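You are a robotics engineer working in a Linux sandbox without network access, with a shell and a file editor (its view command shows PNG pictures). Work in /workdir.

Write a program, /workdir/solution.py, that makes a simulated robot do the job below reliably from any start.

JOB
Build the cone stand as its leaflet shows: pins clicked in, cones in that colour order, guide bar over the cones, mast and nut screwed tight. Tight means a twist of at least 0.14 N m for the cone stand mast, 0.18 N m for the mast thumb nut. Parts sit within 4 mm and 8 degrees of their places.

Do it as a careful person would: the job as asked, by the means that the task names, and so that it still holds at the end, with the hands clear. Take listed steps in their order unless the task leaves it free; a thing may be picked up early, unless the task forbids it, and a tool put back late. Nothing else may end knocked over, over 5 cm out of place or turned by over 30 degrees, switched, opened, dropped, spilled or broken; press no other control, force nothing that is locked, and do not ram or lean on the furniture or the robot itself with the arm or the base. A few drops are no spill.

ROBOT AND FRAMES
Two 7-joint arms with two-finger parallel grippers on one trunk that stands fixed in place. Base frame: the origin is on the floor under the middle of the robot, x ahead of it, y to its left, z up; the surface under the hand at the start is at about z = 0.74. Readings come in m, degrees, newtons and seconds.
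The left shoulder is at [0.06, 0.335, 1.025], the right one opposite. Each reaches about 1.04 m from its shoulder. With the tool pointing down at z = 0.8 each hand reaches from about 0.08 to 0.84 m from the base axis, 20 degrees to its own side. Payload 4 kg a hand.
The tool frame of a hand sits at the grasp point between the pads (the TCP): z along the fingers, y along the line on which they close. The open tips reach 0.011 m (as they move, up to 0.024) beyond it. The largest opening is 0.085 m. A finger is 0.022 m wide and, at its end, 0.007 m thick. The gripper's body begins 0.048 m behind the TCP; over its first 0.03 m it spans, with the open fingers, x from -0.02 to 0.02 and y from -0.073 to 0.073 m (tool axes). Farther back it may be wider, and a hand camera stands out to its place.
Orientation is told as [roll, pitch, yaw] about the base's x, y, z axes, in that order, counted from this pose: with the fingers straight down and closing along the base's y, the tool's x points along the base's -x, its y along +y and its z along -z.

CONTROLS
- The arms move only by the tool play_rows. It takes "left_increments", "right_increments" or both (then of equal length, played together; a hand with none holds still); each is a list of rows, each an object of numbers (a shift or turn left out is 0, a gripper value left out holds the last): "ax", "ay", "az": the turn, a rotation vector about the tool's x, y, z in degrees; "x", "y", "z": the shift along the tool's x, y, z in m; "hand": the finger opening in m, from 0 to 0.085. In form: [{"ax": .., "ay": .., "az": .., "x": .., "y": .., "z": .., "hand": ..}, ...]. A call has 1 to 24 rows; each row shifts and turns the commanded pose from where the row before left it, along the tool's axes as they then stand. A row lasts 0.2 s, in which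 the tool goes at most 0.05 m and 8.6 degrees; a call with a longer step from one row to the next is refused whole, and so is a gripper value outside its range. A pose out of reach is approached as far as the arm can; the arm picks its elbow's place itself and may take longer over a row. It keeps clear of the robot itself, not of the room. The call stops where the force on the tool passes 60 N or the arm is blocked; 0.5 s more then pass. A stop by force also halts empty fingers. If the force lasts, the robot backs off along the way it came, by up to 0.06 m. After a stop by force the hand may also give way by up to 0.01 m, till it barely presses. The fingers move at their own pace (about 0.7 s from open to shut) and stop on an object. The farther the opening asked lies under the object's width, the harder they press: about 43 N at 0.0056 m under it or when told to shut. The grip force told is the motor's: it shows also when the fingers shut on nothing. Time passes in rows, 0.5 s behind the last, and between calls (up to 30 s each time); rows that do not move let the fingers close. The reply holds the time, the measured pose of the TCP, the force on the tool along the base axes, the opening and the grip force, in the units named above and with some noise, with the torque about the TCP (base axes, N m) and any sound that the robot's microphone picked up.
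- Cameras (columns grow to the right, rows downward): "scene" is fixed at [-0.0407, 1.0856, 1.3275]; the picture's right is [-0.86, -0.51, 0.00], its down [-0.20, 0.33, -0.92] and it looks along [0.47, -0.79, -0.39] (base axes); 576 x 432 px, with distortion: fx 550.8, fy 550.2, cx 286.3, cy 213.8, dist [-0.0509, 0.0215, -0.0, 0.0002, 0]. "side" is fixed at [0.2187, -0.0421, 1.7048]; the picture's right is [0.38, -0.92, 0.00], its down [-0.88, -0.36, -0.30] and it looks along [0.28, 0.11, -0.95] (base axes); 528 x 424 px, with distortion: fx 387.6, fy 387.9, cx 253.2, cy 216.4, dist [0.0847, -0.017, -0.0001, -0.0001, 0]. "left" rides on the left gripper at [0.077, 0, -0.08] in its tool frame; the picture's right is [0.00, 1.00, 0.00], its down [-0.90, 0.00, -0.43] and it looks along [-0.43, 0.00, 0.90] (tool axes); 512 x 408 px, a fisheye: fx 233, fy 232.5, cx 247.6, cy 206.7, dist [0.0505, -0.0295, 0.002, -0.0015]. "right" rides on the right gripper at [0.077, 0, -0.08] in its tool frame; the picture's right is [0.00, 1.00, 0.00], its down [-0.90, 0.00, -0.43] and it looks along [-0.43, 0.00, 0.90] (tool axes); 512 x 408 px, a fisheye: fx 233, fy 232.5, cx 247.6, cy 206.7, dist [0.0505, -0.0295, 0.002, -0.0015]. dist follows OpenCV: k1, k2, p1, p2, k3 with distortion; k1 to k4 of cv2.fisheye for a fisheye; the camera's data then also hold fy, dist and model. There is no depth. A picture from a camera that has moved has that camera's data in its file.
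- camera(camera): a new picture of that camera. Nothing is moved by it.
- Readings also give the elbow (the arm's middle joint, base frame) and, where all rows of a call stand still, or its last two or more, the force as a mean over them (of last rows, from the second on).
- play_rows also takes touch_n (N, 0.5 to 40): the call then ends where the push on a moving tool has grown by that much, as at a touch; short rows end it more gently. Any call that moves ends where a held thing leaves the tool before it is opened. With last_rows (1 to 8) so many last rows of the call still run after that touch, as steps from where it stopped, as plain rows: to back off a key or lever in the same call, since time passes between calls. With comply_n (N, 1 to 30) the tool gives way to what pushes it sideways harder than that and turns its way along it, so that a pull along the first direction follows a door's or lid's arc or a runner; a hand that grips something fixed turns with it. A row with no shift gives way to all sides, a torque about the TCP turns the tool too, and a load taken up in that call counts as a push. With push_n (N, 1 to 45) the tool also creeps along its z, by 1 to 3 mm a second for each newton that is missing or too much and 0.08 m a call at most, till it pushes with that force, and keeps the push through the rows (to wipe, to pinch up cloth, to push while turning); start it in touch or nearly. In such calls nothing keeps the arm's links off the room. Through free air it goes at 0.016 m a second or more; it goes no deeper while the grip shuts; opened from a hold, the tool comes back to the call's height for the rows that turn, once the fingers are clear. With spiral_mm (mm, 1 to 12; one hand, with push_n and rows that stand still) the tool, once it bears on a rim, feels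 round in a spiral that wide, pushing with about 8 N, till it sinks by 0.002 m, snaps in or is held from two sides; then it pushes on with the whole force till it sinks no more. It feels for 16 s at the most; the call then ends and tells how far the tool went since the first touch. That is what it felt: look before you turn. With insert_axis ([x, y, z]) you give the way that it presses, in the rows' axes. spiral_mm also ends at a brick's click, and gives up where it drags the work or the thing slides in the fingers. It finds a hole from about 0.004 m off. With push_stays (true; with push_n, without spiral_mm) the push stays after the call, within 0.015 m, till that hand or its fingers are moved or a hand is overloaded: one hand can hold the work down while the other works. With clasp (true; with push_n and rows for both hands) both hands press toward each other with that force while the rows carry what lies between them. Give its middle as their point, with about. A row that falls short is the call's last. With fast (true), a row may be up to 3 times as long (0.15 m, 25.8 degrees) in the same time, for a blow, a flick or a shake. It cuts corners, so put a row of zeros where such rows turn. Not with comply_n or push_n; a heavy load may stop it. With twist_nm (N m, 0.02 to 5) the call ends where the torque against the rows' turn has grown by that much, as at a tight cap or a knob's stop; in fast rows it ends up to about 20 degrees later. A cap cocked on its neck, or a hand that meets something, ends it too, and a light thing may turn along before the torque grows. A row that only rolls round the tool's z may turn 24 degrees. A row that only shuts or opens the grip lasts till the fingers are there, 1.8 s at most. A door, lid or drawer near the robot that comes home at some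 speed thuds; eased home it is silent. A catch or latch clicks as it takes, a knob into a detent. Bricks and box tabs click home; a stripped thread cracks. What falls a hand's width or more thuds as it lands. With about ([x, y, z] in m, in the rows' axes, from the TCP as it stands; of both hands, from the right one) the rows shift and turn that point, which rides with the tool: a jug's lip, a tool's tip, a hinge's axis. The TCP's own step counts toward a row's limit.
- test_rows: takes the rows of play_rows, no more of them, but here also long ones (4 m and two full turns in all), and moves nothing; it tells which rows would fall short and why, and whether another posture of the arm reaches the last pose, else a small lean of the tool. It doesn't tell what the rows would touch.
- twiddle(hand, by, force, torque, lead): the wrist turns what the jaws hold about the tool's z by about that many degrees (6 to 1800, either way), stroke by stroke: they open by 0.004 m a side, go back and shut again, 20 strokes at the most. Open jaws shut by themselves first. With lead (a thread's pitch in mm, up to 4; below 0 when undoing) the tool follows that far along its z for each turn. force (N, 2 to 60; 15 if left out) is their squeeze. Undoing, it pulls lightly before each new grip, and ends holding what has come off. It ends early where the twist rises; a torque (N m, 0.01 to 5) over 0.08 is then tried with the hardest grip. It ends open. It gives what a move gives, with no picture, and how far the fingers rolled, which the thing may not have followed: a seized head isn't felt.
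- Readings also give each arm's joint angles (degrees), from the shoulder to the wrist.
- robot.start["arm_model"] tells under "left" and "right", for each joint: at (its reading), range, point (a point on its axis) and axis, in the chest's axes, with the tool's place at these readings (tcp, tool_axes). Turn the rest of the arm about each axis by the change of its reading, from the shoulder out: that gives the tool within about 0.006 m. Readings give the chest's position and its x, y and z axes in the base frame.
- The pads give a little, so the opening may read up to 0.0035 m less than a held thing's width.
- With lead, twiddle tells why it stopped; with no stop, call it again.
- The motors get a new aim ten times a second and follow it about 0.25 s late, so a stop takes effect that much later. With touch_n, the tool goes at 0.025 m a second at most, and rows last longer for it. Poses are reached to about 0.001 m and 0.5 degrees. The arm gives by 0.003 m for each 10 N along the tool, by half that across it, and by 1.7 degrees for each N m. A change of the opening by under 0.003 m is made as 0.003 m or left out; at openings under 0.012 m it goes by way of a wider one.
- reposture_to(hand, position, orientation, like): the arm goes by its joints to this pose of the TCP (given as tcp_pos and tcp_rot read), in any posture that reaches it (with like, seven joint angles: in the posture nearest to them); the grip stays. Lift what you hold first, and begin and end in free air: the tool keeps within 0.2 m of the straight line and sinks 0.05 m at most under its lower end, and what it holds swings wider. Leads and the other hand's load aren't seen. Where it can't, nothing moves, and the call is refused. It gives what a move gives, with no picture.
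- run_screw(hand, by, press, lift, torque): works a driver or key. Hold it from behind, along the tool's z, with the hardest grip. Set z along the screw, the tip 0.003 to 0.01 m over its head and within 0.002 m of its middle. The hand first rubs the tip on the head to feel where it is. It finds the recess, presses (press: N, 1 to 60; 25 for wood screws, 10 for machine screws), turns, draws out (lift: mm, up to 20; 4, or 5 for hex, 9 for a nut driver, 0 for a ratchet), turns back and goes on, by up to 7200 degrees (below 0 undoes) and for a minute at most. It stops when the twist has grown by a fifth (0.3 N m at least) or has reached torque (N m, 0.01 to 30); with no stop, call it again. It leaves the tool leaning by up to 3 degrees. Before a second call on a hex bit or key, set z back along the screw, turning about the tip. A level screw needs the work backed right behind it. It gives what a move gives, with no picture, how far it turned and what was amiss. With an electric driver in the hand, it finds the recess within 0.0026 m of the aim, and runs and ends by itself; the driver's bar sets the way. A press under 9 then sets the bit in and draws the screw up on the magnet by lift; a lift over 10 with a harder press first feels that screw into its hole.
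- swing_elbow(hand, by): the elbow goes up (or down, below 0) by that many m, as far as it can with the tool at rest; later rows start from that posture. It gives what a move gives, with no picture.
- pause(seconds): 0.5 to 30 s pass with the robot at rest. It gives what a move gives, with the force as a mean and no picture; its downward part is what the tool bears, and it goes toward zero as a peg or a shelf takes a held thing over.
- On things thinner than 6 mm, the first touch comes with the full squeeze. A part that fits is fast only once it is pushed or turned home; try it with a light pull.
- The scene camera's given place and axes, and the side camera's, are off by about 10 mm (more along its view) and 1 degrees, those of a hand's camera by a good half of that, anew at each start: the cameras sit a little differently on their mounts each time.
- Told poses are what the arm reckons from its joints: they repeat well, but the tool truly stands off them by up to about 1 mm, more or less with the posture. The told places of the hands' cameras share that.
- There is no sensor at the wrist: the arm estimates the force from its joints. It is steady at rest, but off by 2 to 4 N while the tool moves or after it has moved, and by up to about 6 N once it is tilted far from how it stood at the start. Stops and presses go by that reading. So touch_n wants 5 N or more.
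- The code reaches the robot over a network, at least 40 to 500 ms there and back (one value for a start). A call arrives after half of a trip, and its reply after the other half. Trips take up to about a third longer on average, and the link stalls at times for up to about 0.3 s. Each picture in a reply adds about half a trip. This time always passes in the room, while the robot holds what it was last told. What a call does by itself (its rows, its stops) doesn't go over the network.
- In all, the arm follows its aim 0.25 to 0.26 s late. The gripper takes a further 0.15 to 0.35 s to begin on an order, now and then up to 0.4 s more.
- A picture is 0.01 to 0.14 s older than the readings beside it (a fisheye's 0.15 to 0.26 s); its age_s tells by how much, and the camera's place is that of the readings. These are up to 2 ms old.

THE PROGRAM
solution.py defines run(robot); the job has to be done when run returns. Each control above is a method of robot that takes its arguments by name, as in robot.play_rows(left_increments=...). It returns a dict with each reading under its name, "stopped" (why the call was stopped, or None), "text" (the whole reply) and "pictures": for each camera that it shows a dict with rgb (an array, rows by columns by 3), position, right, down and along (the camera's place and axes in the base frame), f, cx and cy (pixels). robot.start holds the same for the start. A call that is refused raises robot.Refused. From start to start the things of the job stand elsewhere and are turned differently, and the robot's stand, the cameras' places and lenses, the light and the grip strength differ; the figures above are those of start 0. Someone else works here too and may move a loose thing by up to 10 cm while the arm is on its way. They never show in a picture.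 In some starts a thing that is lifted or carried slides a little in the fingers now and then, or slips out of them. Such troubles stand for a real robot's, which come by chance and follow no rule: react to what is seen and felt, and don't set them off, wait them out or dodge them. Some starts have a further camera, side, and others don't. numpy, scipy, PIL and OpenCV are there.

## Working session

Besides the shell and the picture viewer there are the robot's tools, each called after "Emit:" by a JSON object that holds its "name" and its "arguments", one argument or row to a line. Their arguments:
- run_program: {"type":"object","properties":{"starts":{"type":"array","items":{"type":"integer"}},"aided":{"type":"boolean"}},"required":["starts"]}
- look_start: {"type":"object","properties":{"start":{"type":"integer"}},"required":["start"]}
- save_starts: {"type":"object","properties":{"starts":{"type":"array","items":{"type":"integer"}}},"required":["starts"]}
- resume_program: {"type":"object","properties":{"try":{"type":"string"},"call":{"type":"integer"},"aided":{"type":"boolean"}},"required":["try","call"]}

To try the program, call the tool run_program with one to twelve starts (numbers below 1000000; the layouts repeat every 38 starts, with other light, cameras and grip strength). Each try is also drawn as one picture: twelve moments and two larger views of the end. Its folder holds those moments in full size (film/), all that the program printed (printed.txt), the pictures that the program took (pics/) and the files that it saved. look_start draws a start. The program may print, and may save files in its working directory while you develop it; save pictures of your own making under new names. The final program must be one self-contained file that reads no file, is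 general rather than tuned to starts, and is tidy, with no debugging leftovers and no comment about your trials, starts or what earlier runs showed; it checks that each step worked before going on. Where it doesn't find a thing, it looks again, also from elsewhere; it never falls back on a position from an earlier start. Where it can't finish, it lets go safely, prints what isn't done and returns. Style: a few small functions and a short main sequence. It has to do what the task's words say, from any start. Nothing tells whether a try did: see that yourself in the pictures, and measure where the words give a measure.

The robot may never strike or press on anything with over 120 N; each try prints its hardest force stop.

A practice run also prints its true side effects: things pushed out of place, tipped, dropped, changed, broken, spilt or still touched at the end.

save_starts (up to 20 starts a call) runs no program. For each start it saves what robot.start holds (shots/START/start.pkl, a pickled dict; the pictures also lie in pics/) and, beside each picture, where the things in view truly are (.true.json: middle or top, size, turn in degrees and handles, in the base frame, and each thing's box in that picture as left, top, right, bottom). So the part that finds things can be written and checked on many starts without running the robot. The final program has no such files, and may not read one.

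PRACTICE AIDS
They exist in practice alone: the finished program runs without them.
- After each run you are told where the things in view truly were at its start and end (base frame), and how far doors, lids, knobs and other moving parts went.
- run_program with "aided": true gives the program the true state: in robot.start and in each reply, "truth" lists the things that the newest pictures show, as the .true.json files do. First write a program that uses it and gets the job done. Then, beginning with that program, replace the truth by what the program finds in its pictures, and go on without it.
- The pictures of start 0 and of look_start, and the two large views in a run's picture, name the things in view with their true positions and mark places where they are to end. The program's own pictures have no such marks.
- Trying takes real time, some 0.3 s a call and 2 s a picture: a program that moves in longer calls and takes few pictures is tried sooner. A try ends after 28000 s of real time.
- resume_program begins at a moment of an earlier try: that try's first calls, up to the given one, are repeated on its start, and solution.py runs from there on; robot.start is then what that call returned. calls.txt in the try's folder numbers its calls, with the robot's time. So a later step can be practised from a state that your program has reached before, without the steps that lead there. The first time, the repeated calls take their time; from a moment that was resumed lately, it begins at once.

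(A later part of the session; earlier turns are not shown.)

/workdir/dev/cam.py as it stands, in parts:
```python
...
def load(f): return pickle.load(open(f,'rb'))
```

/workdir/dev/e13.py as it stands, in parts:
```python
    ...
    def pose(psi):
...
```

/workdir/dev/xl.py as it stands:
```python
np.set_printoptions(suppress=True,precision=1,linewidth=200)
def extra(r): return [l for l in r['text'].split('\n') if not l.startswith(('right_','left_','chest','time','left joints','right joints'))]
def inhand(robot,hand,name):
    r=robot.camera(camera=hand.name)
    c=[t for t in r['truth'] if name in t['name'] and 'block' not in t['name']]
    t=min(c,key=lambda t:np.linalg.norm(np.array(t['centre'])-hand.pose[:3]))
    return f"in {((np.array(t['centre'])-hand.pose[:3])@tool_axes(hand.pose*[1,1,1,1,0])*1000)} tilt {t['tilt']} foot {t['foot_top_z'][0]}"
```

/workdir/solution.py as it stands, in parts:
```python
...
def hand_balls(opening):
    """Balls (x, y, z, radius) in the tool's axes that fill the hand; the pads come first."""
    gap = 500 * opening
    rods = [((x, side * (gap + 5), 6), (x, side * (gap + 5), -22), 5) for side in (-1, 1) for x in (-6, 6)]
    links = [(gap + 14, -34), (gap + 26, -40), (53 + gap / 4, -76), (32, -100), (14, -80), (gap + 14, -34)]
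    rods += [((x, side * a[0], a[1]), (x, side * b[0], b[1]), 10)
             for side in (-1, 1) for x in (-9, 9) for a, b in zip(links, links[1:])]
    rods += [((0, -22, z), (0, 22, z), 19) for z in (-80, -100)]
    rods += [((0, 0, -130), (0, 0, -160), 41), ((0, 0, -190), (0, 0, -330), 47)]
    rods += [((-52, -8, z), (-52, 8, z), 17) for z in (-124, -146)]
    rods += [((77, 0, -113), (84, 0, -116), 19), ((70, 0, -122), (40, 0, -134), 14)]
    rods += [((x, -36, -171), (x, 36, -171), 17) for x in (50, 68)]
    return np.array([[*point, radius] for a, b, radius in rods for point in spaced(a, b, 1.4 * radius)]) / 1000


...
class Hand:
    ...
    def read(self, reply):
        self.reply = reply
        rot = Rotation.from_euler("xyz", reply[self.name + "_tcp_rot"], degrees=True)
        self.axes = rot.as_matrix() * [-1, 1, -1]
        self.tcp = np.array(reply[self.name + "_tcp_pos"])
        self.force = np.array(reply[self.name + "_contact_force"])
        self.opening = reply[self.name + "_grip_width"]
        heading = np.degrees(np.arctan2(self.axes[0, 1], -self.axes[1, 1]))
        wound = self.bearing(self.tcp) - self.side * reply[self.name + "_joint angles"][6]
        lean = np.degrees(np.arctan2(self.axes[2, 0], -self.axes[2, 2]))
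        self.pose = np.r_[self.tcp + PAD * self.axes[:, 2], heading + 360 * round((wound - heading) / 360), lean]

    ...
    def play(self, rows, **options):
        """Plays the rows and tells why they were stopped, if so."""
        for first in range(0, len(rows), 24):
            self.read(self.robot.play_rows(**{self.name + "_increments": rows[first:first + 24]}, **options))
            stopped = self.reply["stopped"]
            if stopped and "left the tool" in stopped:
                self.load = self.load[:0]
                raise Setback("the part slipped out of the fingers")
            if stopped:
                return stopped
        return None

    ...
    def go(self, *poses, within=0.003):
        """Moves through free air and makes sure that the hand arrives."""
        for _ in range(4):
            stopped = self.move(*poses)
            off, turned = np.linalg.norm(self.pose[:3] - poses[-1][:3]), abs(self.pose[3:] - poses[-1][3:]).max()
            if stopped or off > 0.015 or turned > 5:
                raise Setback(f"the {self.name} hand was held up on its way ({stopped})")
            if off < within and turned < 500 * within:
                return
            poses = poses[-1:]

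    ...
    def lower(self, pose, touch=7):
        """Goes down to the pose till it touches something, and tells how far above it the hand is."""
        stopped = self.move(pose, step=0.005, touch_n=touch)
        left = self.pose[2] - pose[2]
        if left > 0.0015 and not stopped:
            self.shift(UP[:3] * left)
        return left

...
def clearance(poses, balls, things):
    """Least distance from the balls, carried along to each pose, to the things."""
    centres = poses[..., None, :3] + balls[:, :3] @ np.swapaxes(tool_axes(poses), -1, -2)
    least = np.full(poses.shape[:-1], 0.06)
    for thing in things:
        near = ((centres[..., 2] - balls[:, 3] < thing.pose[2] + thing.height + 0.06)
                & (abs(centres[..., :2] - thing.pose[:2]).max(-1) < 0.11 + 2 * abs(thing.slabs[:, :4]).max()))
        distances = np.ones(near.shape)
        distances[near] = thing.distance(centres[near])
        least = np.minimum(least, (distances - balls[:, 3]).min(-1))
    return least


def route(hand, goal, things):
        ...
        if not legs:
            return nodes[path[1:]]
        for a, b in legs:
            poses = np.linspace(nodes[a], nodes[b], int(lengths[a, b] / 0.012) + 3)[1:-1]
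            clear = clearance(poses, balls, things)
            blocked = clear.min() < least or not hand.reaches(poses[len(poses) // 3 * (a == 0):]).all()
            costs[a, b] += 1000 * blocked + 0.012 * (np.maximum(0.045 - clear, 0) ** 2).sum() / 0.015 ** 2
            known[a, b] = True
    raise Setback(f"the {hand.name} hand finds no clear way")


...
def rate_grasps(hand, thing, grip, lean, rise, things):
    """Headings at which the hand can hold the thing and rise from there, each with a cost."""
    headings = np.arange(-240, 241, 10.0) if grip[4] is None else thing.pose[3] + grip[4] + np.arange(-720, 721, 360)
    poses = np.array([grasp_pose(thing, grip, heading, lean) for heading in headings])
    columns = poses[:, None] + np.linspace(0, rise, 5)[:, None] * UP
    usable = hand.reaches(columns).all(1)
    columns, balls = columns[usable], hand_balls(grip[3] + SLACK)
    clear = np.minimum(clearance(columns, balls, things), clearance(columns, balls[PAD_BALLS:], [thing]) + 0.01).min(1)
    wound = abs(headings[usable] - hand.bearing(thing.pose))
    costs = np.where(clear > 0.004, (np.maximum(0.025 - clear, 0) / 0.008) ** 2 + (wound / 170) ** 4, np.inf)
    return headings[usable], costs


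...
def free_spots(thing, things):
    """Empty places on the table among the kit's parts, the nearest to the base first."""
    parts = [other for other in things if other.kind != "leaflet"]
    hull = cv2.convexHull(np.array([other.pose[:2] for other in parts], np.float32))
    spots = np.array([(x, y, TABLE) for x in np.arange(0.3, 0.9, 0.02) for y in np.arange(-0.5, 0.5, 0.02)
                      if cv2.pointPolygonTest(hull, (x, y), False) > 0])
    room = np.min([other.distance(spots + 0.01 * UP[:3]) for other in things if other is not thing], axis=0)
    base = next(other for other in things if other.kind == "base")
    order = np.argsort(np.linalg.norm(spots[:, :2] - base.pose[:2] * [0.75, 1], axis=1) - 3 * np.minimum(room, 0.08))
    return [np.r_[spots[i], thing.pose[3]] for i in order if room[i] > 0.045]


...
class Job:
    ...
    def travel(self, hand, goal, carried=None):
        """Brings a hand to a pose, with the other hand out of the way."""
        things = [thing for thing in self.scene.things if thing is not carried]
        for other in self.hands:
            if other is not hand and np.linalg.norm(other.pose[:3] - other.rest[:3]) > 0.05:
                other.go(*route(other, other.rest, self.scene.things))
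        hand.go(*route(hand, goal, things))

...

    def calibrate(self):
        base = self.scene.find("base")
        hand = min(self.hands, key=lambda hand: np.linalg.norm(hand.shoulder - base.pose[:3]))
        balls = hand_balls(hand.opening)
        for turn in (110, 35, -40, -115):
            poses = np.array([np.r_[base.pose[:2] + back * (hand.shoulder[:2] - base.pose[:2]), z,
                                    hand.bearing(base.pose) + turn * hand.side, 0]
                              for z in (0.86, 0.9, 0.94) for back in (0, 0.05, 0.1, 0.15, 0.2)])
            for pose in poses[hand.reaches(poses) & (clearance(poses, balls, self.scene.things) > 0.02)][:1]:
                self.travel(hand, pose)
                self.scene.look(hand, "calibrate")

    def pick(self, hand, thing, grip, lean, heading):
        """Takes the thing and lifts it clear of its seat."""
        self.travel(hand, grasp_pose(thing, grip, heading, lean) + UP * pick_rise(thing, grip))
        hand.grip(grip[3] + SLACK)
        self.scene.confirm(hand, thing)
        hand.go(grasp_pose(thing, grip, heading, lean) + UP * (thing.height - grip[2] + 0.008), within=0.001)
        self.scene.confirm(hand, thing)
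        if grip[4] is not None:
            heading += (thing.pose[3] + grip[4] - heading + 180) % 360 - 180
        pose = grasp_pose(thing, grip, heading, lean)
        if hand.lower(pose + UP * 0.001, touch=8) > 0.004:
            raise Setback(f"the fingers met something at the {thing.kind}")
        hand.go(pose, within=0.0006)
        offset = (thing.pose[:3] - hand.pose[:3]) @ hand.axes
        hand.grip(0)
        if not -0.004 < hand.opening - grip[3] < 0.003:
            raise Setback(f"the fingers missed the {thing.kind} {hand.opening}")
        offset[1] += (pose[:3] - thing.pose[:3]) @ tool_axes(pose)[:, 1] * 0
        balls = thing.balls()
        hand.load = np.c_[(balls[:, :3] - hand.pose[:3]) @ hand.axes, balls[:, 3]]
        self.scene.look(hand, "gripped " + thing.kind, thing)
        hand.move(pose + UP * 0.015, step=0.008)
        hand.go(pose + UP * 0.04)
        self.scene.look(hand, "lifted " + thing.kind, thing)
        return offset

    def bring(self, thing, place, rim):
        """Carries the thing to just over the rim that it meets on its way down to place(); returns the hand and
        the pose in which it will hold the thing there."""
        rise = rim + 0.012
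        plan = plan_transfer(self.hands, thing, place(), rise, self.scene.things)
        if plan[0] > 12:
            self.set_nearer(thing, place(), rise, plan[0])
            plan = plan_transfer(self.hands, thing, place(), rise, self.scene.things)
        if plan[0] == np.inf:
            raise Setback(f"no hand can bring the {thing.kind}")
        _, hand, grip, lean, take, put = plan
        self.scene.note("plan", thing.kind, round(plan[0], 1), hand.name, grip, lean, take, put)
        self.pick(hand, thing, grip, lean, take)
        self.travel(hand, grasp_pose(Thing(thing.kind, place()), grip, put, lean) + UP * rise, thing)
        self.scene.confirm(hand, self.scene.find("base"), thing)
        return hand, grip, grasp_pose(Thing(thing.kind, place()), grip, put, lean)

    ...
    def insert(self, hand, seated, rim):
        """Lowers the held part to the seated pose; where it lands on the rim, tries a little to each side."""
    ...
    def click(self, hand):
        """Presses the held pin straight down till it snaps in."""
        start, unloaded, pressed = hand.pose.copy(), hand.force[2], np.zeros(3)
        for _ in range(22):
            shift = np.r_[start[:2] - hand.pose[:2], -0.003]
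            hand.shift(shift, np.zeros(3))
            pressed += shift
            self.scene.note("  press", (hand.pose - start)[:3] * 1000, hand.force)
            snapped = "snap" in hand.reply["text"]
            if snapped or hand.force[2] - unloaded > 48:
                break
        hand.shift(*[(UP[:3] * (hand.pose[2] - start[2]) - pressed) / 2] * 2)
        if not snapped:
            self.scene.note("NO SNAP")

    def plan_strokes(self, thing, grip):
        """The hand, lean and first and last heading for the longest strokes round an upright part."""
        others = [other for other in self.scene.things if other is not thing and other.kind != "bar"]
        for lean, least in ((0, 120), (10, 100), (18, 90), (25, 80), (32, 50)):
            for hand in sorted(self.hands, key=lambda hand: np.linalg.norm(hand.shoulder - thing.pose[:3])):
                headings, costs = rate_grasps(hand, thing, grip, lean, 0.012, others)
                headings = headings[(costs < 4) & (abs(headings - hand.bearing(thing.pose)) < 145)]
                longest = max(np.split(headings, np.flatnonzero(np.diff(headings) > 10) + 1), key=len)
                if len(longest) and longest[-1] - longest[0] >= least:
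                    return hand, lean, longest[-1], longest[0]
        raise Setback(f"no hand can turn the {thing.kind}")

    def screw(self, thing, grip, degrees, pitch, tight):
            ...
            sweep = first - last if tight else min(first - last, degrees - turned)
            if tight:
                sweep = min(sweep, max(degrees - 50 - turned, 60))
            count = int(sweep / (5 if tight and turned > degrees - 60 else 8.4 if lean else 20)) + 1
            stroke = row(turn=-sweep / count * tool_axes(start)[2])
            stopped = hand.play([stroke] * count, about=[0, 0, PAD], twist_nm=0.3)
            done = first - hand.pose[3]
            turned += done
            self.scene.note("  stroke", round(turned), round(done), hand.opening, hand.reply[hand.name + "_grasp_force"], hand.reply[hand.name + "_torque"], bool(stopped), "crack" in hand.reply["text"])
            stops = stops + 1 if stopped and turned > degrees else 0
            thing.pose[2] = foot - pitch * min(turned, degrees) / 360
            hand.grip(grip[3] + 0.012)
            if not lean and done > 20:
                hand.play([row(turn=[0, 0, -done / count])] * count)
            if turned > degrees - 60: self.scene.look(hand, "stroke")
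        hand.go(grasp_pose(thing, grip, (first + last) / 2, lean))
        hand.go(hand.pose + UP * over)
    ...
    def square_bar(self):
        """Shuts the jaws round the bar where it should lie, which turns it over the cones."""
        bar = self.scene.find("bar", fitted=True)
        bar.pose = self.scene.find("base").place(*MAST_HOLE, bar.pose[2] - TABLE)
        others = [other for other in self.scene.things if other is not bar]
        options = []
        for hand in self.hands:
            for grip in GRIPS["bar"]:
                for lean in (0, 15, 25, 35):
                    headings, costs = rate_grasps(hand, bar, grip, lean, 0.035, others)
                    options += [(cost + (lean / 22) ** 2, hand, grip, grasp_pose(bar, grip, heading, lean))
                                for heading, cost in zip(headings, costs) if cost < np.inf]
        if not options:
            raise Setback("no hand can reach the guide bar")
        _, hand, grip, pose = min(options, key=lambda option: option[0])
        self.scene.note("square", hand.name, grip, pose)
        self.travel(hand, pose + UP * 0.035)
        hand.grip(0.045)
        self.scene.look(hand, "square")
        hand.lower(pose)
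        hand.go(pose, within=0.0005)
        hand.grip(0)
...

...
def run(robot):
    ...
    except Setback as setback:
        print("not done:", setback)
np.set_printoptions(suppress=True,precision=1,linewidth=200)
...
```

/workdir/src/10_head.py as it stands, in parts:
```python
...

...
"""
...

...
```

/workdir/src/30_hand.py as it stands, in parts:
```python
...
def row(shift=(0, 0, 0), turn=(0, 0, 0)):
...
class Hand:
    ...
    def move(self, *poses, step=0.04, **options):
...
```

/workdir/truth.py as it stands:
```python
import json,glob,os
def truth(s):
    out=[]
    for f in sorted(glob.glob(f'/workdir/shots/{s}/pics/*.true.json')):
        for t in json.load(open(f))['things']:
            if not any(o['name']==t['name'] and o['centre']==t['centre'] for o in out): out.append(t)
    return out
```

View /workdir/tmp/a.png

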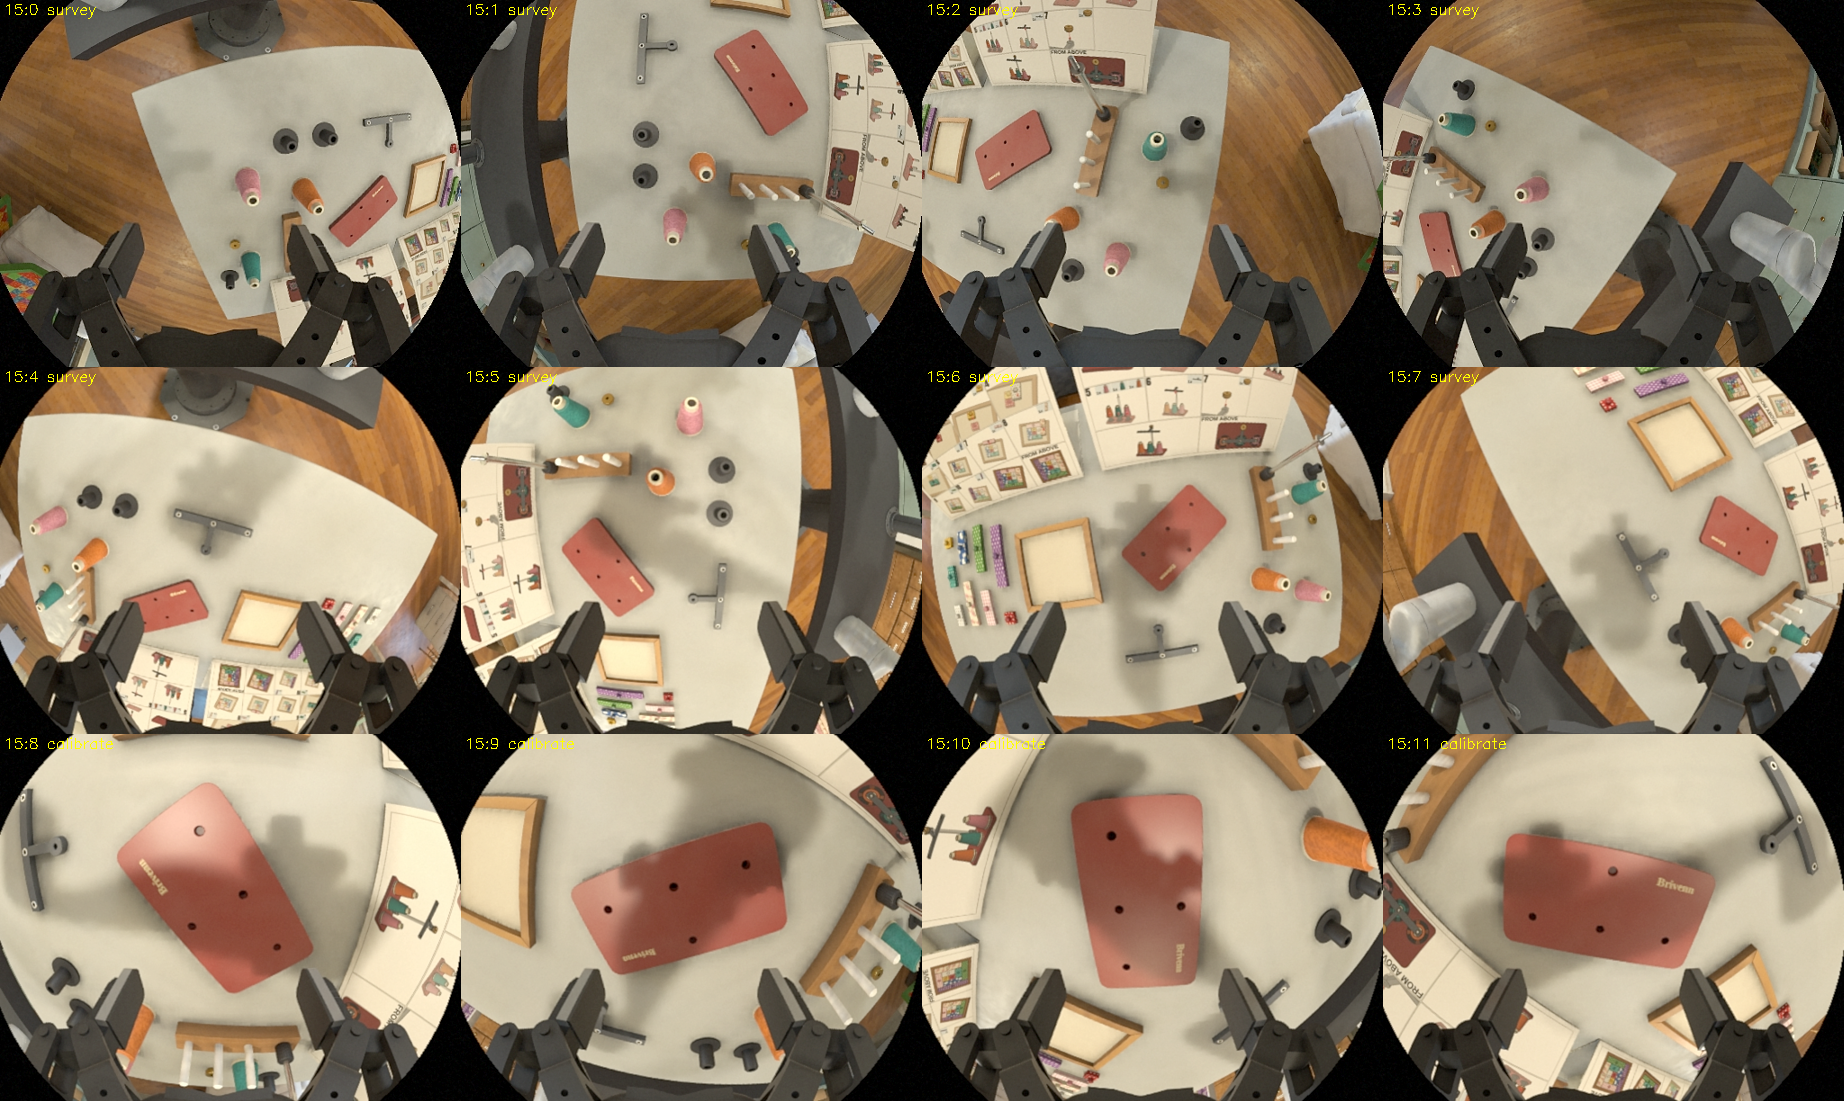

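```bash
cd /workdir; grep -v "  stroke\|press\|peck" runs/020_start28/log.txt | tail -14 | cut -c1-170; echo; grep -E "plan|relay|SETB" runs/020_start15/log.txt | cut -c1-150 | tail -9;  grep -E "plan|relay" runs/020_start11/log.txt | cut -c1-150 | tail -3; python - <<'E'
import pickle,numpy as np
s=pickle.load(open('/workdir/shots/0/start.pkl','rb'))
for j in s['arm_model']['left']['joints'] if 'joints' in s['arm_model']['left'] else s['arm_model']['left'].items(): print(j)
from truth import truth
P={}
for s in range(38):
    for t in truth(s): P.setdefault(t['name'],[]).append(t['centre'][:2])
for k,v in P.items(): print(k,len(v),np.min(v,0),np.max(v,0))
E
```

```text
[861] v121 insert: hand [-0.4 -1.3  7.6] tilt 0 yaw 271 w 0.0261
[865] v122 fitted nut base(0.731,0.104,0.74 y88 t0) mast(0.768,0.156,0.738 y99 t95) nut(0.713,0.096,0.756 y-175 t90)
[865] strokes left 10 50.0 -90.0
[868] SETBACK the left hand was held up on its way (None)
[874] v124 recover base(0.731,0.104,0.74 y88 t0) mast(0.768,0.156,0.738 y99 t95) nut(0.713,0.096,0.756 y-175 t90)
[874] strokes left 10 50.0 -90.0
[878] SETBACK the left hand was held up on its way (None)
[883] v126 recover base(0.731,0.104,0.74 y88 t0) mast(0.768,0.156,0.738 y99 t95) nut(0.713,0.096,0.756 y-175 t90)
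[883] strokes left 10 50.0 -90.0
[887] SETBACK the left hand was held up on its way (None)
[892] v128 recover base(0.731,0.104,0.74 y88 t0) mast(0.768,0.156,0.738 y99 t95) nut(0.713,0.096,0.756 y-175 t90)
[892] strokes left 10 50.0 -90.0
[896] SETBACK the left hand was held up on its way (None)
[901] v130 recover base(0.731,0.104,0.74 y88 t0) mast(0.768,0.156,0.738 y99 t95) nut(0.713,0.096,0.756 y-175 t90)

[484] plan pin 0.6 left (0, 0, 0.06, 0.012, None) 15 10.0 30.0
[547] plan pin 1.7 left (0, 0, 0.06, 0.012, None) 25 -20.0 -90.0
[564] SETBACK the left hand finds no clear way
[570] plan pin 1.7 left (0, 0, 0.06, 0.012, None) 25 -20.0 -90.0
[589] SETBACK the left hand finds no clear way
[595] plan pin 1.7 left (0, 0, 0.06, 0.012, None) 25 -20.0 -90.0
[616] SETBACK the left hand finds no clear way
[623] plan pin 1.7 left (0, 0, 0.06, 0.012, None) 25 -20.0 -90.0
[628] SETBACK pin lies
[751] plan holder 2.7 left (0, 0, 0.024, 0.025, None) 25 -60.0 -60.0
[780] plan holder 2.7 right (0, 0, 0.024, 0.025, None) 25 20.0 20.0
[812] plan orange 0.5 left (0, 0, 0.088, 0.022, None) 15 -20.0 -20.0
('at', [1.41, 10.35, -22.77, 88.27, 4.0, 82.18, 155.68])
('range', [[-175.0, 175.0], [-126.0, 126.0], [-175.0, 175.0], [2.0, 145.0], [-175.0, 175.0], [-117.0, 117.0], [-175.0, 175.0]])
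('point', [[0.06, 0.33, -0.1284], [0.0601, 0.3354, 0.0], [0.0981, 0.3408, 0.207], [0.1333, 0.3341, 0.4144], [0.3188, 0.243, 0.3865], [0.4143, 0.1995, 0.3721], [0.4142, 0.1992, 0.2046]])
('axis', [[0.0, 0.0, -1.0], [0.0246, 0.9997, 0.0], [0.1797, -0.0044, 0.9837], [0.4033, 0.9124, -0.0695], [0.9023, -0.4091, -0.136], [0.4129, 0.9108, -0.0005], [0.0, -0.0005, -1.0]])
('slides', [False, False, False, False, False, False, False])
('tcp', [0.4142, 0.1992, 0.0626])
('tool_axes', [[-1.0, 0.0012, 0.0], [0.0012, 1.0, -0.0005], [0.0, -0.0005, -1.0]])
cone stand base 38 [ 0.543 -0.044] [0.759 0.302]
cone holder 114 [ 0.301 -0.365] [0.829 0.317]
hemming thread cone 114 [ 0.27  -0.334] [0.898 0.314]
thread guide bar 38 [ 0.368 -0.054] [0.728 0.344]
cone stand mast 38 [ 0.468 -0.107] [0.814 0.119]
spool pin 114 [ 0.48 -0.11] [0.759 0.143]
mast thumb nut 38 [ 0.312 -0.359] [0.797 0.35 ]
pin block 34 [ 0.537 -0.109] [0.744 0.11 ]
quilt block frame 35 [ 0.595 -0.335] [0.695 0.535]
cone stand leaflet 11 [ 0.326 -0.05 ] [0.925 0.138]
square patch 13 [0.495 0.485] [0.595 0.685]
strip patch 4 [0.645 0.635] [0.695 0.685]
```

```bash
cd /workdir; python - <<'E'
import pickle,numpy as np
np.set_printoptions(suppress=True,precision=3)
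for n in range(122,127):
    v=pickle.load(open(f'runs/020_start28/v{n:03d}.pkl','rb')); print(n,v['label'],v['hand'],v['pose'],v['w'])
for n in range(42,48):
    v=pickle.load(open(f'runs/020_start15/v{n:03d}.pkl','rb')); print(n,v['label'],v['hand'],v['pose'],v['w'])
print([(k,p.round(3).tolist()) for k,p,f in v['things'] if k in('base','mast','pin','leaflet')])
E
grep -n " 86[4-9]\.\| 87[0-4]\." runs/020_start28/calls.txt | cut -d: -f2 | tr '\n' ';'
```

```text
122 fitted nut left [  0.693   0.106   1.001 -29.925  14.7  ] 0.0429
123 confirm base left [  0.692   0.105   1.002 -19.872  10.3  ] 0.0368
124 recover left [ 0.691  0.105  0.983  2.553 10.1  ] 0.0548
125 confirm base left [  0.692   0.104   1.002 -19.8    10.1  ] 0.0368
126 recover left [ 0.691  0.105  0.983  2.752 10.   ] 0.0548
42 confirm pin left [  0.714  -0.092   0.885 -19.758  25.1  ] 0.0305
43 confirm pin left [  0.715  -0.091   0.858 -20.216  24.7  ] 0.0305
44 gripped pin left [  0.714  -0.091   0.831 -19.758  25.   ] 0.0115
45 lifted pin left [  0.714  -0.091   0.871 -19.716  24.9  ] 0.0115
46 recover left [  0.714  -0.091   0.911 -19.716  24.8  ] 0.0295
47 confirm pin left [  0.714  -0.091   0.885 -20.085  25.1  ] 0.0295
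[('base', [0.713, 0.127, 0.74, 126.0]), ('mast', [0.682, 0.104, 0.746, 126.0]), ('pin', [0.772, 0.083, 0.746, 126.0]), ('pin', [0.714, -0.091, 0.756, -93.0]), ('pin', [0.759, -0.093, 0.756, -93.0]), ('leaflet', [0.884, 0.041, 0.74, 1.0])]
637 864.6 s play_rows;638 865.4 s play_rows;639 865.5 s camera;640 866.7 s play_rows;641 867.9 s play_rows;642 868.1 s camera;643 869.8 s play_rows;644 871.2 s play_rows;645 872.6 s play_rows;646 873.5 s play_rows;647 873.6 s camera;648 874.9 s play_rows;
```

```bash
cd /workdir; cat > dev/x1.py <<'E'
def run(robot):
    h=Hand(robot,'left'); print(h.pose*1000,h.reply['left_joint angles'],h.reply['left_elbow'],h.reply['right_tcp_pos'],h.reply['right_elbow'])
    p=h.pose.copy(); p[3]=50
    print(h.move(p)); print(h.pose*1000,h.reply['left_joint angles'],h.reply['left_elbow'],extra(h.reply))
    print(h.move(p)); print(h.pose*1000,h.reply['left_joint angles'],h.reply['left_elbow'],extra(h.reply))
    print(robot.test_rows(left_increments=[row(turn=[0,0,-30])])['text'])
E
cat src/10_head.py src/20_things.py src/30_hand.py dev/xl.py dev/x1.py > solution.py
```

```text
(no output)
```

Emit:
{"name": "resume_program", "arguments": {
  "try": "020_start28",
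  "call": 643,
  "aided": true
}}

```text
start 28: the program ran to its end; ended at 872 s after 3 calls; force stops 0; side effects: none; picture: runs/028_start28/film.png
truly, at the start (base frame, m): cone stand base middle [0.731, 0.104, 0.748], turned 88.0 degrees; cone holder middle [0.52, -0.18, 0.762], turned 84.0 degrees; hemming thread cone middle [0.681, -0.206, 0.789], turned 36.0 degrees; cone holder middle [0.766, -0.217, 0.762], turned -93.0 degrees; hemming thread cone middle [0.523, -0.317, 0.789], turned 61.0 degrees; cone holder middle [0.738, -0.313, 0.762], turned -87.0 degrees; hemming thread cone middle [0.834, -0.315, 0.789], turned -132.0 degrees; thread guide bar middle [0.502, 0.088, 0.746], turned 49.0 degrees; cone stand mast middle [0.77, -0.048, 0.869], turned -86.0 degrees; spool pin middle [0.625, -0.057, 0.796], turned -86.0 degrees; spool pin middle [0.67, -0.054, 0.796], turned -86.0 degrees; spool pin middle [0.715, -0.051, 0.796], turned -86.0 degrees; mast thumb nut middle [0.595, -0.158, 0.747], turned -119.0 degrees; pin block middle [0.7, -0.052, 0.753], turned -86.0 degrees; quilt block frame middle [0.645, 0.335, 0.749], turned -90.0 degrees; cone stand leaflet middle [0.925, -0.031, 0.873], turned -91.0 degrees
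truly, at the end (base frame, m): cone stand base middle [0.731, 0.104, 0.748], turned 88.0 degrees; cone holder middle [0.751, 0.033, 0.778], turned 83.0 degrees; hemming thread cone middle [0.749, 0.033, 0.81], turned 35.0 degrees; cone holder middle [0.754, 0.104, 0.778], turned -101.0 degrees; hemming thread cone middle [0.755, 0.104, 0.81], turned 59.0 degrees; cone holder middle [0.756, 0.174, 0.791], turned -90.0 degrees; hemming thread cone middle [0.755, 0.175, 0.822], turned -134.0 degrees; thread guide bar middle [0.533, 0.122, 0.746], turned 92.0 degrees; cone stand mast middle [0.768, 0.156, 0.763], turned 99.0 degrees; spool pin middle [0.751, 0.033, 0.786], turned -87.0 degrees; spool pin middle [0.753, 0.104, 0.786], turned -168.0 degrees; spool pin middle [0.756, 0.174, 0.786], turned -87.0 degrees; mast thumb nut middle [0.713, 0.096, 0.768], turned -175.0 degrees; pin block middle [0.7, -0.052, 0.753], turned -86.0 degrees; cone stand leaflet middle [0.928, -0.031, 0.873], turned -92.0 degrees; quilt block frame middle [0.645, 0.335, 0.749], turned -90.0 degrees
[   692.5    104.9    977.8 -19900.   10000. ] [43.7, 66.7, 98.9, 50.0, 98.0, -102.7, -151.0] [0.35, 0.0711, 1.1859] [0.3611, -0.4705, 1.0918] [0.085, -0.3259, 1.4452]
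None
[  692.2   104.9   977.8  3352.1 10000.1] [44.2, 70.6, 108.9, 48.0, 92.2, -106.7, -175.8] [0.356, 0.062, 1.1591] ['left hand out of reach, approached as far as the arm can: row 4 (row 4: joint 7 at its end (1 is at the shoulder); short by 0.001 m and 8.0 degrees)']
None
[  692.2   105.    978.   3352.1 10000.1] [44.2, 70.6, 108.9, 48.0, 92.3, -106.7, -175.7] [0.356, 0.062, 1.1591] ['left hand out of reach, approached as far as the arm can: row 1 (row 1: joint 7 at its end (1 is at the shoulder); short by 0.0 m and 8.0 degrees)']
left hand would fall short: row 1 (row 1: joint 7 at its end (1 is at the shoulder); short by 0.0 m and 30.0 degrees; another posture of the arm reaches the last pose)
```

```bash
cd /workdir; mkdir -p old; cp -r src old/src_ctx2; cat > src/10_head.py <<'E'
"""Builds the cone stand: mast, pins, holders, cones, guide bar and nut, in the leaflet's order.

Lengths are in metres and angles in degrees. A pose is (x, y, z, heading, lean). That of a thing is
taken at its foot, and it stands upright at lean 0. That of a hand is taken between the pad ends; its
camera is on the side of the heading, and the fingers lean that way. The jaws close along a level line.
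"""
from collections import namedtuple

import cv2
import numpy as np
from scipy.optimize import least_squares
from scipy.sparse.csgraph import dijkstra
from scipy.spatial.transform import Rotation

TABLE = 0.74
UP = np.array([0, 0, 1.0, 0, 0])


class Setback(Exception):
    """A step went wrong and may be tried again after a new look."""


def axes(heading, lean=0.0):
    """The forward, left and up axes of a pose, as columns."""
    heading, lean = np.broadcast_arrays(np.radians(heading), np.radians(lean))
    out = np.stack([np.cos(heading), np.sin(heading), 0 * heading], -1)
    cos, sin = np.cos(lean)[..., None], np.sin(lean)[..., None]
    forward, up = out * cos + UP[:3] * sin, UP[:3] * cos - out * sin
    return np.stack([forward, np.cross(up, forward), up], -1)


def spaced(start, end, step):
    count = np.ceil(np.linalg.norm(np.subtract(end, start)) / step)
    return np.linspace(start, end, int(count) + 1)


E
cat > src/20_things.py <<'E'
# ---------------------------------------------------------------- the kit

def disc(z0, z1, r0, r1=None):
    return 0, 0, 0, 0, z0, z1, r0, r1 or r0


def box(x, y, length, width, height, corner=1):
    return x, y, length / 2 - corner, width / 2 - corner, 0, height, corner, corner


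COLOURS = ["orange", "teal", "pink"]  # from left to right, with the mast at the back
SHAPES = {kind: np.array(slabs) / 1000 for kind, slabs in {
    "base": [box(0, 0, 206, 115, 16, corner=12)],
    "block": [box(0, 0, 190, 44, 26)],
    "mast": [disc(12, 38, 13), disc(38, 195, 5), disc(195, 200, 9), disc(200, 226, 3)],
    "pin": [disc(10, 80, 6)],
    "holder": [disc(0, 4, 27), disc(4, 45, 12.5)],
    "bar": [disc(0, 12, 10.5), box(30, 0, 60, 12, 8), box(60, 0, 16, 160, 8)],
    "nut": [disc(0, 15, 12.7)],
    "leaflet": [box(70 + 9 * step, 220, 140 - 18 * step, 880, 38 * (step + 1)) for step in range(7)],
    **dict.fromkeys(COLOURS, [disc(0, 82, 26.5, 17), disc(82, 98, 11)])}.items()}
MAST_HOLE = (0, 0.0385)
PIN_HOLES = [(-0.07, -0.0215), (0, -0.0215), (0.07, -0.0215)]
BLOCK_SEATS = [("mast", 0.07, 0.014), ("pin", 0.015, 0.016), ("pin", -0.03, 0.016), ("pin", -0.075, 0.016)]

# A part's width between the pads, the heights for their lowest edge, best first, and the leans of the hand.
# Studs are taken low, so that they don't pivot in the fingers while they feel for their holes.
LEANS = (0, 15, 25, 35, 45, 55, 65)
GRIPS = {
    "mast": (0.010, (0.040, 0.048, 0.056), (-40, 55)),
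    "pin": (0.012, (0.032, 0.046, 0.060), LEANS),
    "holder": (0.025, (0.024,), LEANS),
    "nut": (0.025, (0.0015,), LEANS),
    "bar": (0.021, (0.001,), LEANS),
    **dict.fromkeys(COLOURS, (0.022, (0.088,), LEANS))}
COLLAR = (0.018, 0.186)


def outline_distance(slab, local, z):
    """Level distance from points in a thing's own frame to a slab's outline at height z; inside is below 0."""
    x, y, half_length, half_width, z0, z1, r0, r1 = slab
    dx, dy = abs(local[..., 0] - x) - half_length, abs(local[..., 1] - y) - half_width
    radius = r0 + (r1 - r0) * np.clip((z - z0) / max(z1 - z0, 1e-9), 0, 1)
    return np.hypot(np.maximum(dx, 0), np.maximum(dy, 0)) + np.minimum(np.maximum(dx, dy), 0) - radius


class Thing:
    def __init__(self, kind, pose):
        self.kind, self.pose = kind, np.array(pose, float)
        self.slabs = SHAPES[kind]
        self.height = self.slabs[:, 5].max()
        self.seat = None  # the thing that it sits in, and its place there

    def place(self, x, y, z=0.0, turn=0.0):
        """The pose of something that stands at (x, y, z) of this thing's frame."""
        return self.pose + np.r_[axes(*self.pose[3:]) @ [x, y, z], turn, 0]

    def local(self, points):
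        return (points - self.pose[:3]) @ axes(*self.pose[3:])

    def distance(self, points):
        local = self.local(points)
        z = local[..., 2]
        return np.min([np.hypot(np.maximum(outline_distance(slab, local, z), 0), z - np.clip(z, slab[4], slab[5]))
                       for slab in self.slabs], axis=0)

    def balls(self):
        """Balls (x, y, z, radius) that fill it."""
        balls = []
        for x, y, half_length, half_width, z0, z1, r0, _ in self.slabs:
            radius = r0 + min(half_length, half_width)
            reach = np.array([half_length, half_width]) - min(half_length, half_width)
            low = [x - reach[0], y - reach[1], min(z0 + radius / 2, z1)]
            high = [x + reach[0], y + reach[1], max(z1 - radius / 2, z0)]
            balls += [[*self.place(*point)[:3], radius] for point in spaced(low, high, 0.015)]
        return np.array(balls)

    def top(self):
        return self.pose[2] + self.height if abs(self.pose[4]) < 45 else self.balls()[:, 2:].sum(1).max()


E
cat > src/30_hand.py <<'E'
# ---------------------------------------------------------------- the hands

PAD = 0.012  # from the TCP to the middle of the pad ends
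UPPER_ARM, FOREARM, HAND_LENGTH = 0.4208, 0.3143, 0.3095 + PAD
PAD_BALLS = 20

# How a hand holds a part: where the pad ends are from its foot (forward, left, up), the hand's lean
# while the part is upright, the part's width, and the hand's heading less the part's, if that matters.
Hold = namedtuple("Hold", "offset lean width turn")


def tool_axes(poses):
    return axes(poses[..., 3], poses[..., 4]) * [1, -1, -1]


def hand_balls(opening):
    """Balls (x, y, z, radius) in the tool's axes that fill the hand; the pads come first."""
    gap = 500 * opening
    rods = [((x, side * (gap + 5), 6), (x, side * (gap + 5), -22), 5) for side in (-1, 1) for x in (-6, 6)]
    links = [(gap + 14, -34), (gap + 26, -40), (53 + gap / 4, -76), (32, -100), (14, -80), (gap + 14, -34)]
    rods += [((x, side * a[0], a[1]), (x, side * b[0], b[1]), 10)
             for side in (-1, 1) for x in (-9, 9) for a, b in zip(links, links[1:])]
    rods += [((0, -22, z), (0, 22, z), 19) for z in (-80, -100)]
    rods += [((0, 0, -130), (0, 0, -160), 41), ((0, 0, -190), (0, 0, -330), 47)]
    rods += [((-52, -8, z), (-52, 8, z), 17) for z in (-124, -146)]
    rods += [((77, 0, -113), (84, 0, -116), 19), ((70, 0, -122), (40, 0, -134), 14)]
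    rods += [((x, -36, -171), (x, 36, -171), 17) for x in (50, 68)]
    return np.array([[*point, radius] for a, b, radius in rods for point in spaced(a, b, 1.4 * radius)]) / 1000


def row(shift=(0, 0, 0), turn=(0, 0, 0)):
    return dict(zip(("x", "y", "z", "ax", "ay", "az"), np.round([*shift, *turn], 6).tolist()))


class Hand:
    def __init__(self, robot, name):
        self.robot, self.name = robot, name
        self.side = 1 if name == "left" else -1
        self.shoulder = np.array([0.06, 0.335 * self.side, 1.025])
        self.rest = np.array([0.36, 0.47 * self.side, 1.10, 0, 0])
        self.held, self.hold = None, None
        self.read(robot.start)

    def read(self, reply):
        self.reply = reply
        self.axes = Rotation.from_euler("xyz", reply[self.name + "_tcp_rot"], degrees=True).as_matrix() * [-1, 1, -1]
        self.tcp = np.array(reply[self.name + "_tcp_pos"])
        self.force = np.array(reply[self.name + "_contact_force"])
        self.opening = reply[self.name + "_grip_width"]
        self.joints = reply[self.name + "_joint angles"]
        heading = np.degrees(np.arctan2(self.axes[0, 1], -self.axes[1, 1]))
        wound = self.bearing(self.tcp) - self.side * self.joints[6]
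        lean = np.degrees(np.arctan2(self.axes[2, 0], -self.axes[2, 2]))
        self.pose = np.r_[self.tcp + PAD * self.axes[:, 2], heading + 360 * round((wound - heading) / 360), lean]
        if self.held:
            turn, tilt = self.hold.turn or 0, lean - self.hold.lean
            foot = self.pose[:3] - axes(heading, tilt) @ self.hold.offset
            self.held.pose = np.r_[foot, heading - turn, tilt * np.cos(np.radians(turn))]

    def take(self, thing, hold):
        """Notes how the thing, where it is now, lies in the shut fingers."""
        tilt = thing.pose[4] * np.cos(np.radians(thing.pose[3] - self.pose[3]))
        offset = (self.pose[:3] - thing.pose[:3]) @ axes(self.pose[3], tilt) * [1, 0, 1]
        self.held, self.hold, thing.seat = thing, hold._replace(offset=offset, lean=self.pose[4] - tilt), None
        self.read(self.reply)

    def bearing(self, points):
        return np.degrees(np.arctan2(points[..., 1] - self.shoulder[1], points[..., 0] - self.shoulder[0]))

    def strain(self, poses):
        """How near the arm, elbow up, comes to the end of its reach or of a wrist joint; 1 is the end."""
        tool = tool_axes(poses)
        wrist = poses[..., :3] - HAND_LENGTH * tool[..., 2]
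        length = np.linalg.norm(wrist - self.shoulder, axis=-1)
        fold = (length ** 2 + FOREARM ** 2 - UPPER_ARM ** 2) / (2 * length * FOREARM)
        pitch = np.arcsin((wrist[..., 2] - self.shoulder[2]) / length) - np.arccos(np.clip(fold, -1, 1))
        seen = np.swapaxes(axes(self.bearing(wrist), np.degrees(pitch)), -1, -2) @ tool
        swivel, bend, roll = np.degrees([np.arctan2(seen[..., 1, 2], -seen[..., 2, 2]),
                                         np.arccos(np.clip(seen[..., 0, 2], -1, 1)),
                                         np.arctan2(seen[..., 0, 1], seen[..., 0, 0])])
        roll = roll + 360 * np.round((poses[..., 3] - self.bearing(wrist) - roll) / 360)
        return np.max([abs(length - 0.498) / 0.218, abs(swivel) / 130, abs(bend - 64) / 48, abs(roll) / 166], axis=0)

    def play(self, rows, **options):
        """Plays the rows and tells why they were stopped, if so."""
        for first in range(0, len(rows), 24):
            self.read(self.robot.play_rows(**{self.name + "_increments": rows[first:first + 24]}, **options))
            stopped = self.reply["stopped"]
            if self.held and (self.opening < self.hold.width / 2 or "left the tool" in (stopped or "")):
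                thing, self.held = self.held, None
                thing.lost = True
                raise Setback(f"the {thing.kind} slipped out of the fingers")
            if stopped:
                return stopped
        return None

    def move(self, *poses, step=0.04, **options):
        rows, last, tcp, tool = [], self.pose, self.tcp, self.axes
        for pose in poses:
            count = int(max(np.linalg.norm(pose[:3] - last[:3]) / step, np.linalg.norm(pose[3:] - last[3:]) / 7.8)) + 1
            for between in np.linspace(last, pose, count + 1)[1:]:
                new_tool = tool_axes(between)
                new_tcp = between[:3] - PAD * new_tool[:, 2]
                rows.append(row((new_tcp - tcp) @ tool, Rotation.from_matrix(tool.T @ new_tool).as_rotvec(degrees=True)))
                tcp, tool = new_tcp, new_tool
            last = pose
        return self.play(rows, **options)

    def go(self, *poses, within=0.003):
        """Moves through free air and makes sure that the hand arrives."""
        for _ in range(3):
            stopped = self.move(*poses)
            off, turned = np.linalg.norm(self.pose[:3] - poses[-1][:3]), abs(self.pose[3:] - poses[-1][3:]).max()
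            if stopped or off > 0.015 or turned > 5:
                raise Setback(f"the {self.name} hand was held up on its way")
            if off < within and turned < 1000 * within:
                return
            poses = poses[-1:]

    def shift(self, *shifts, **options):
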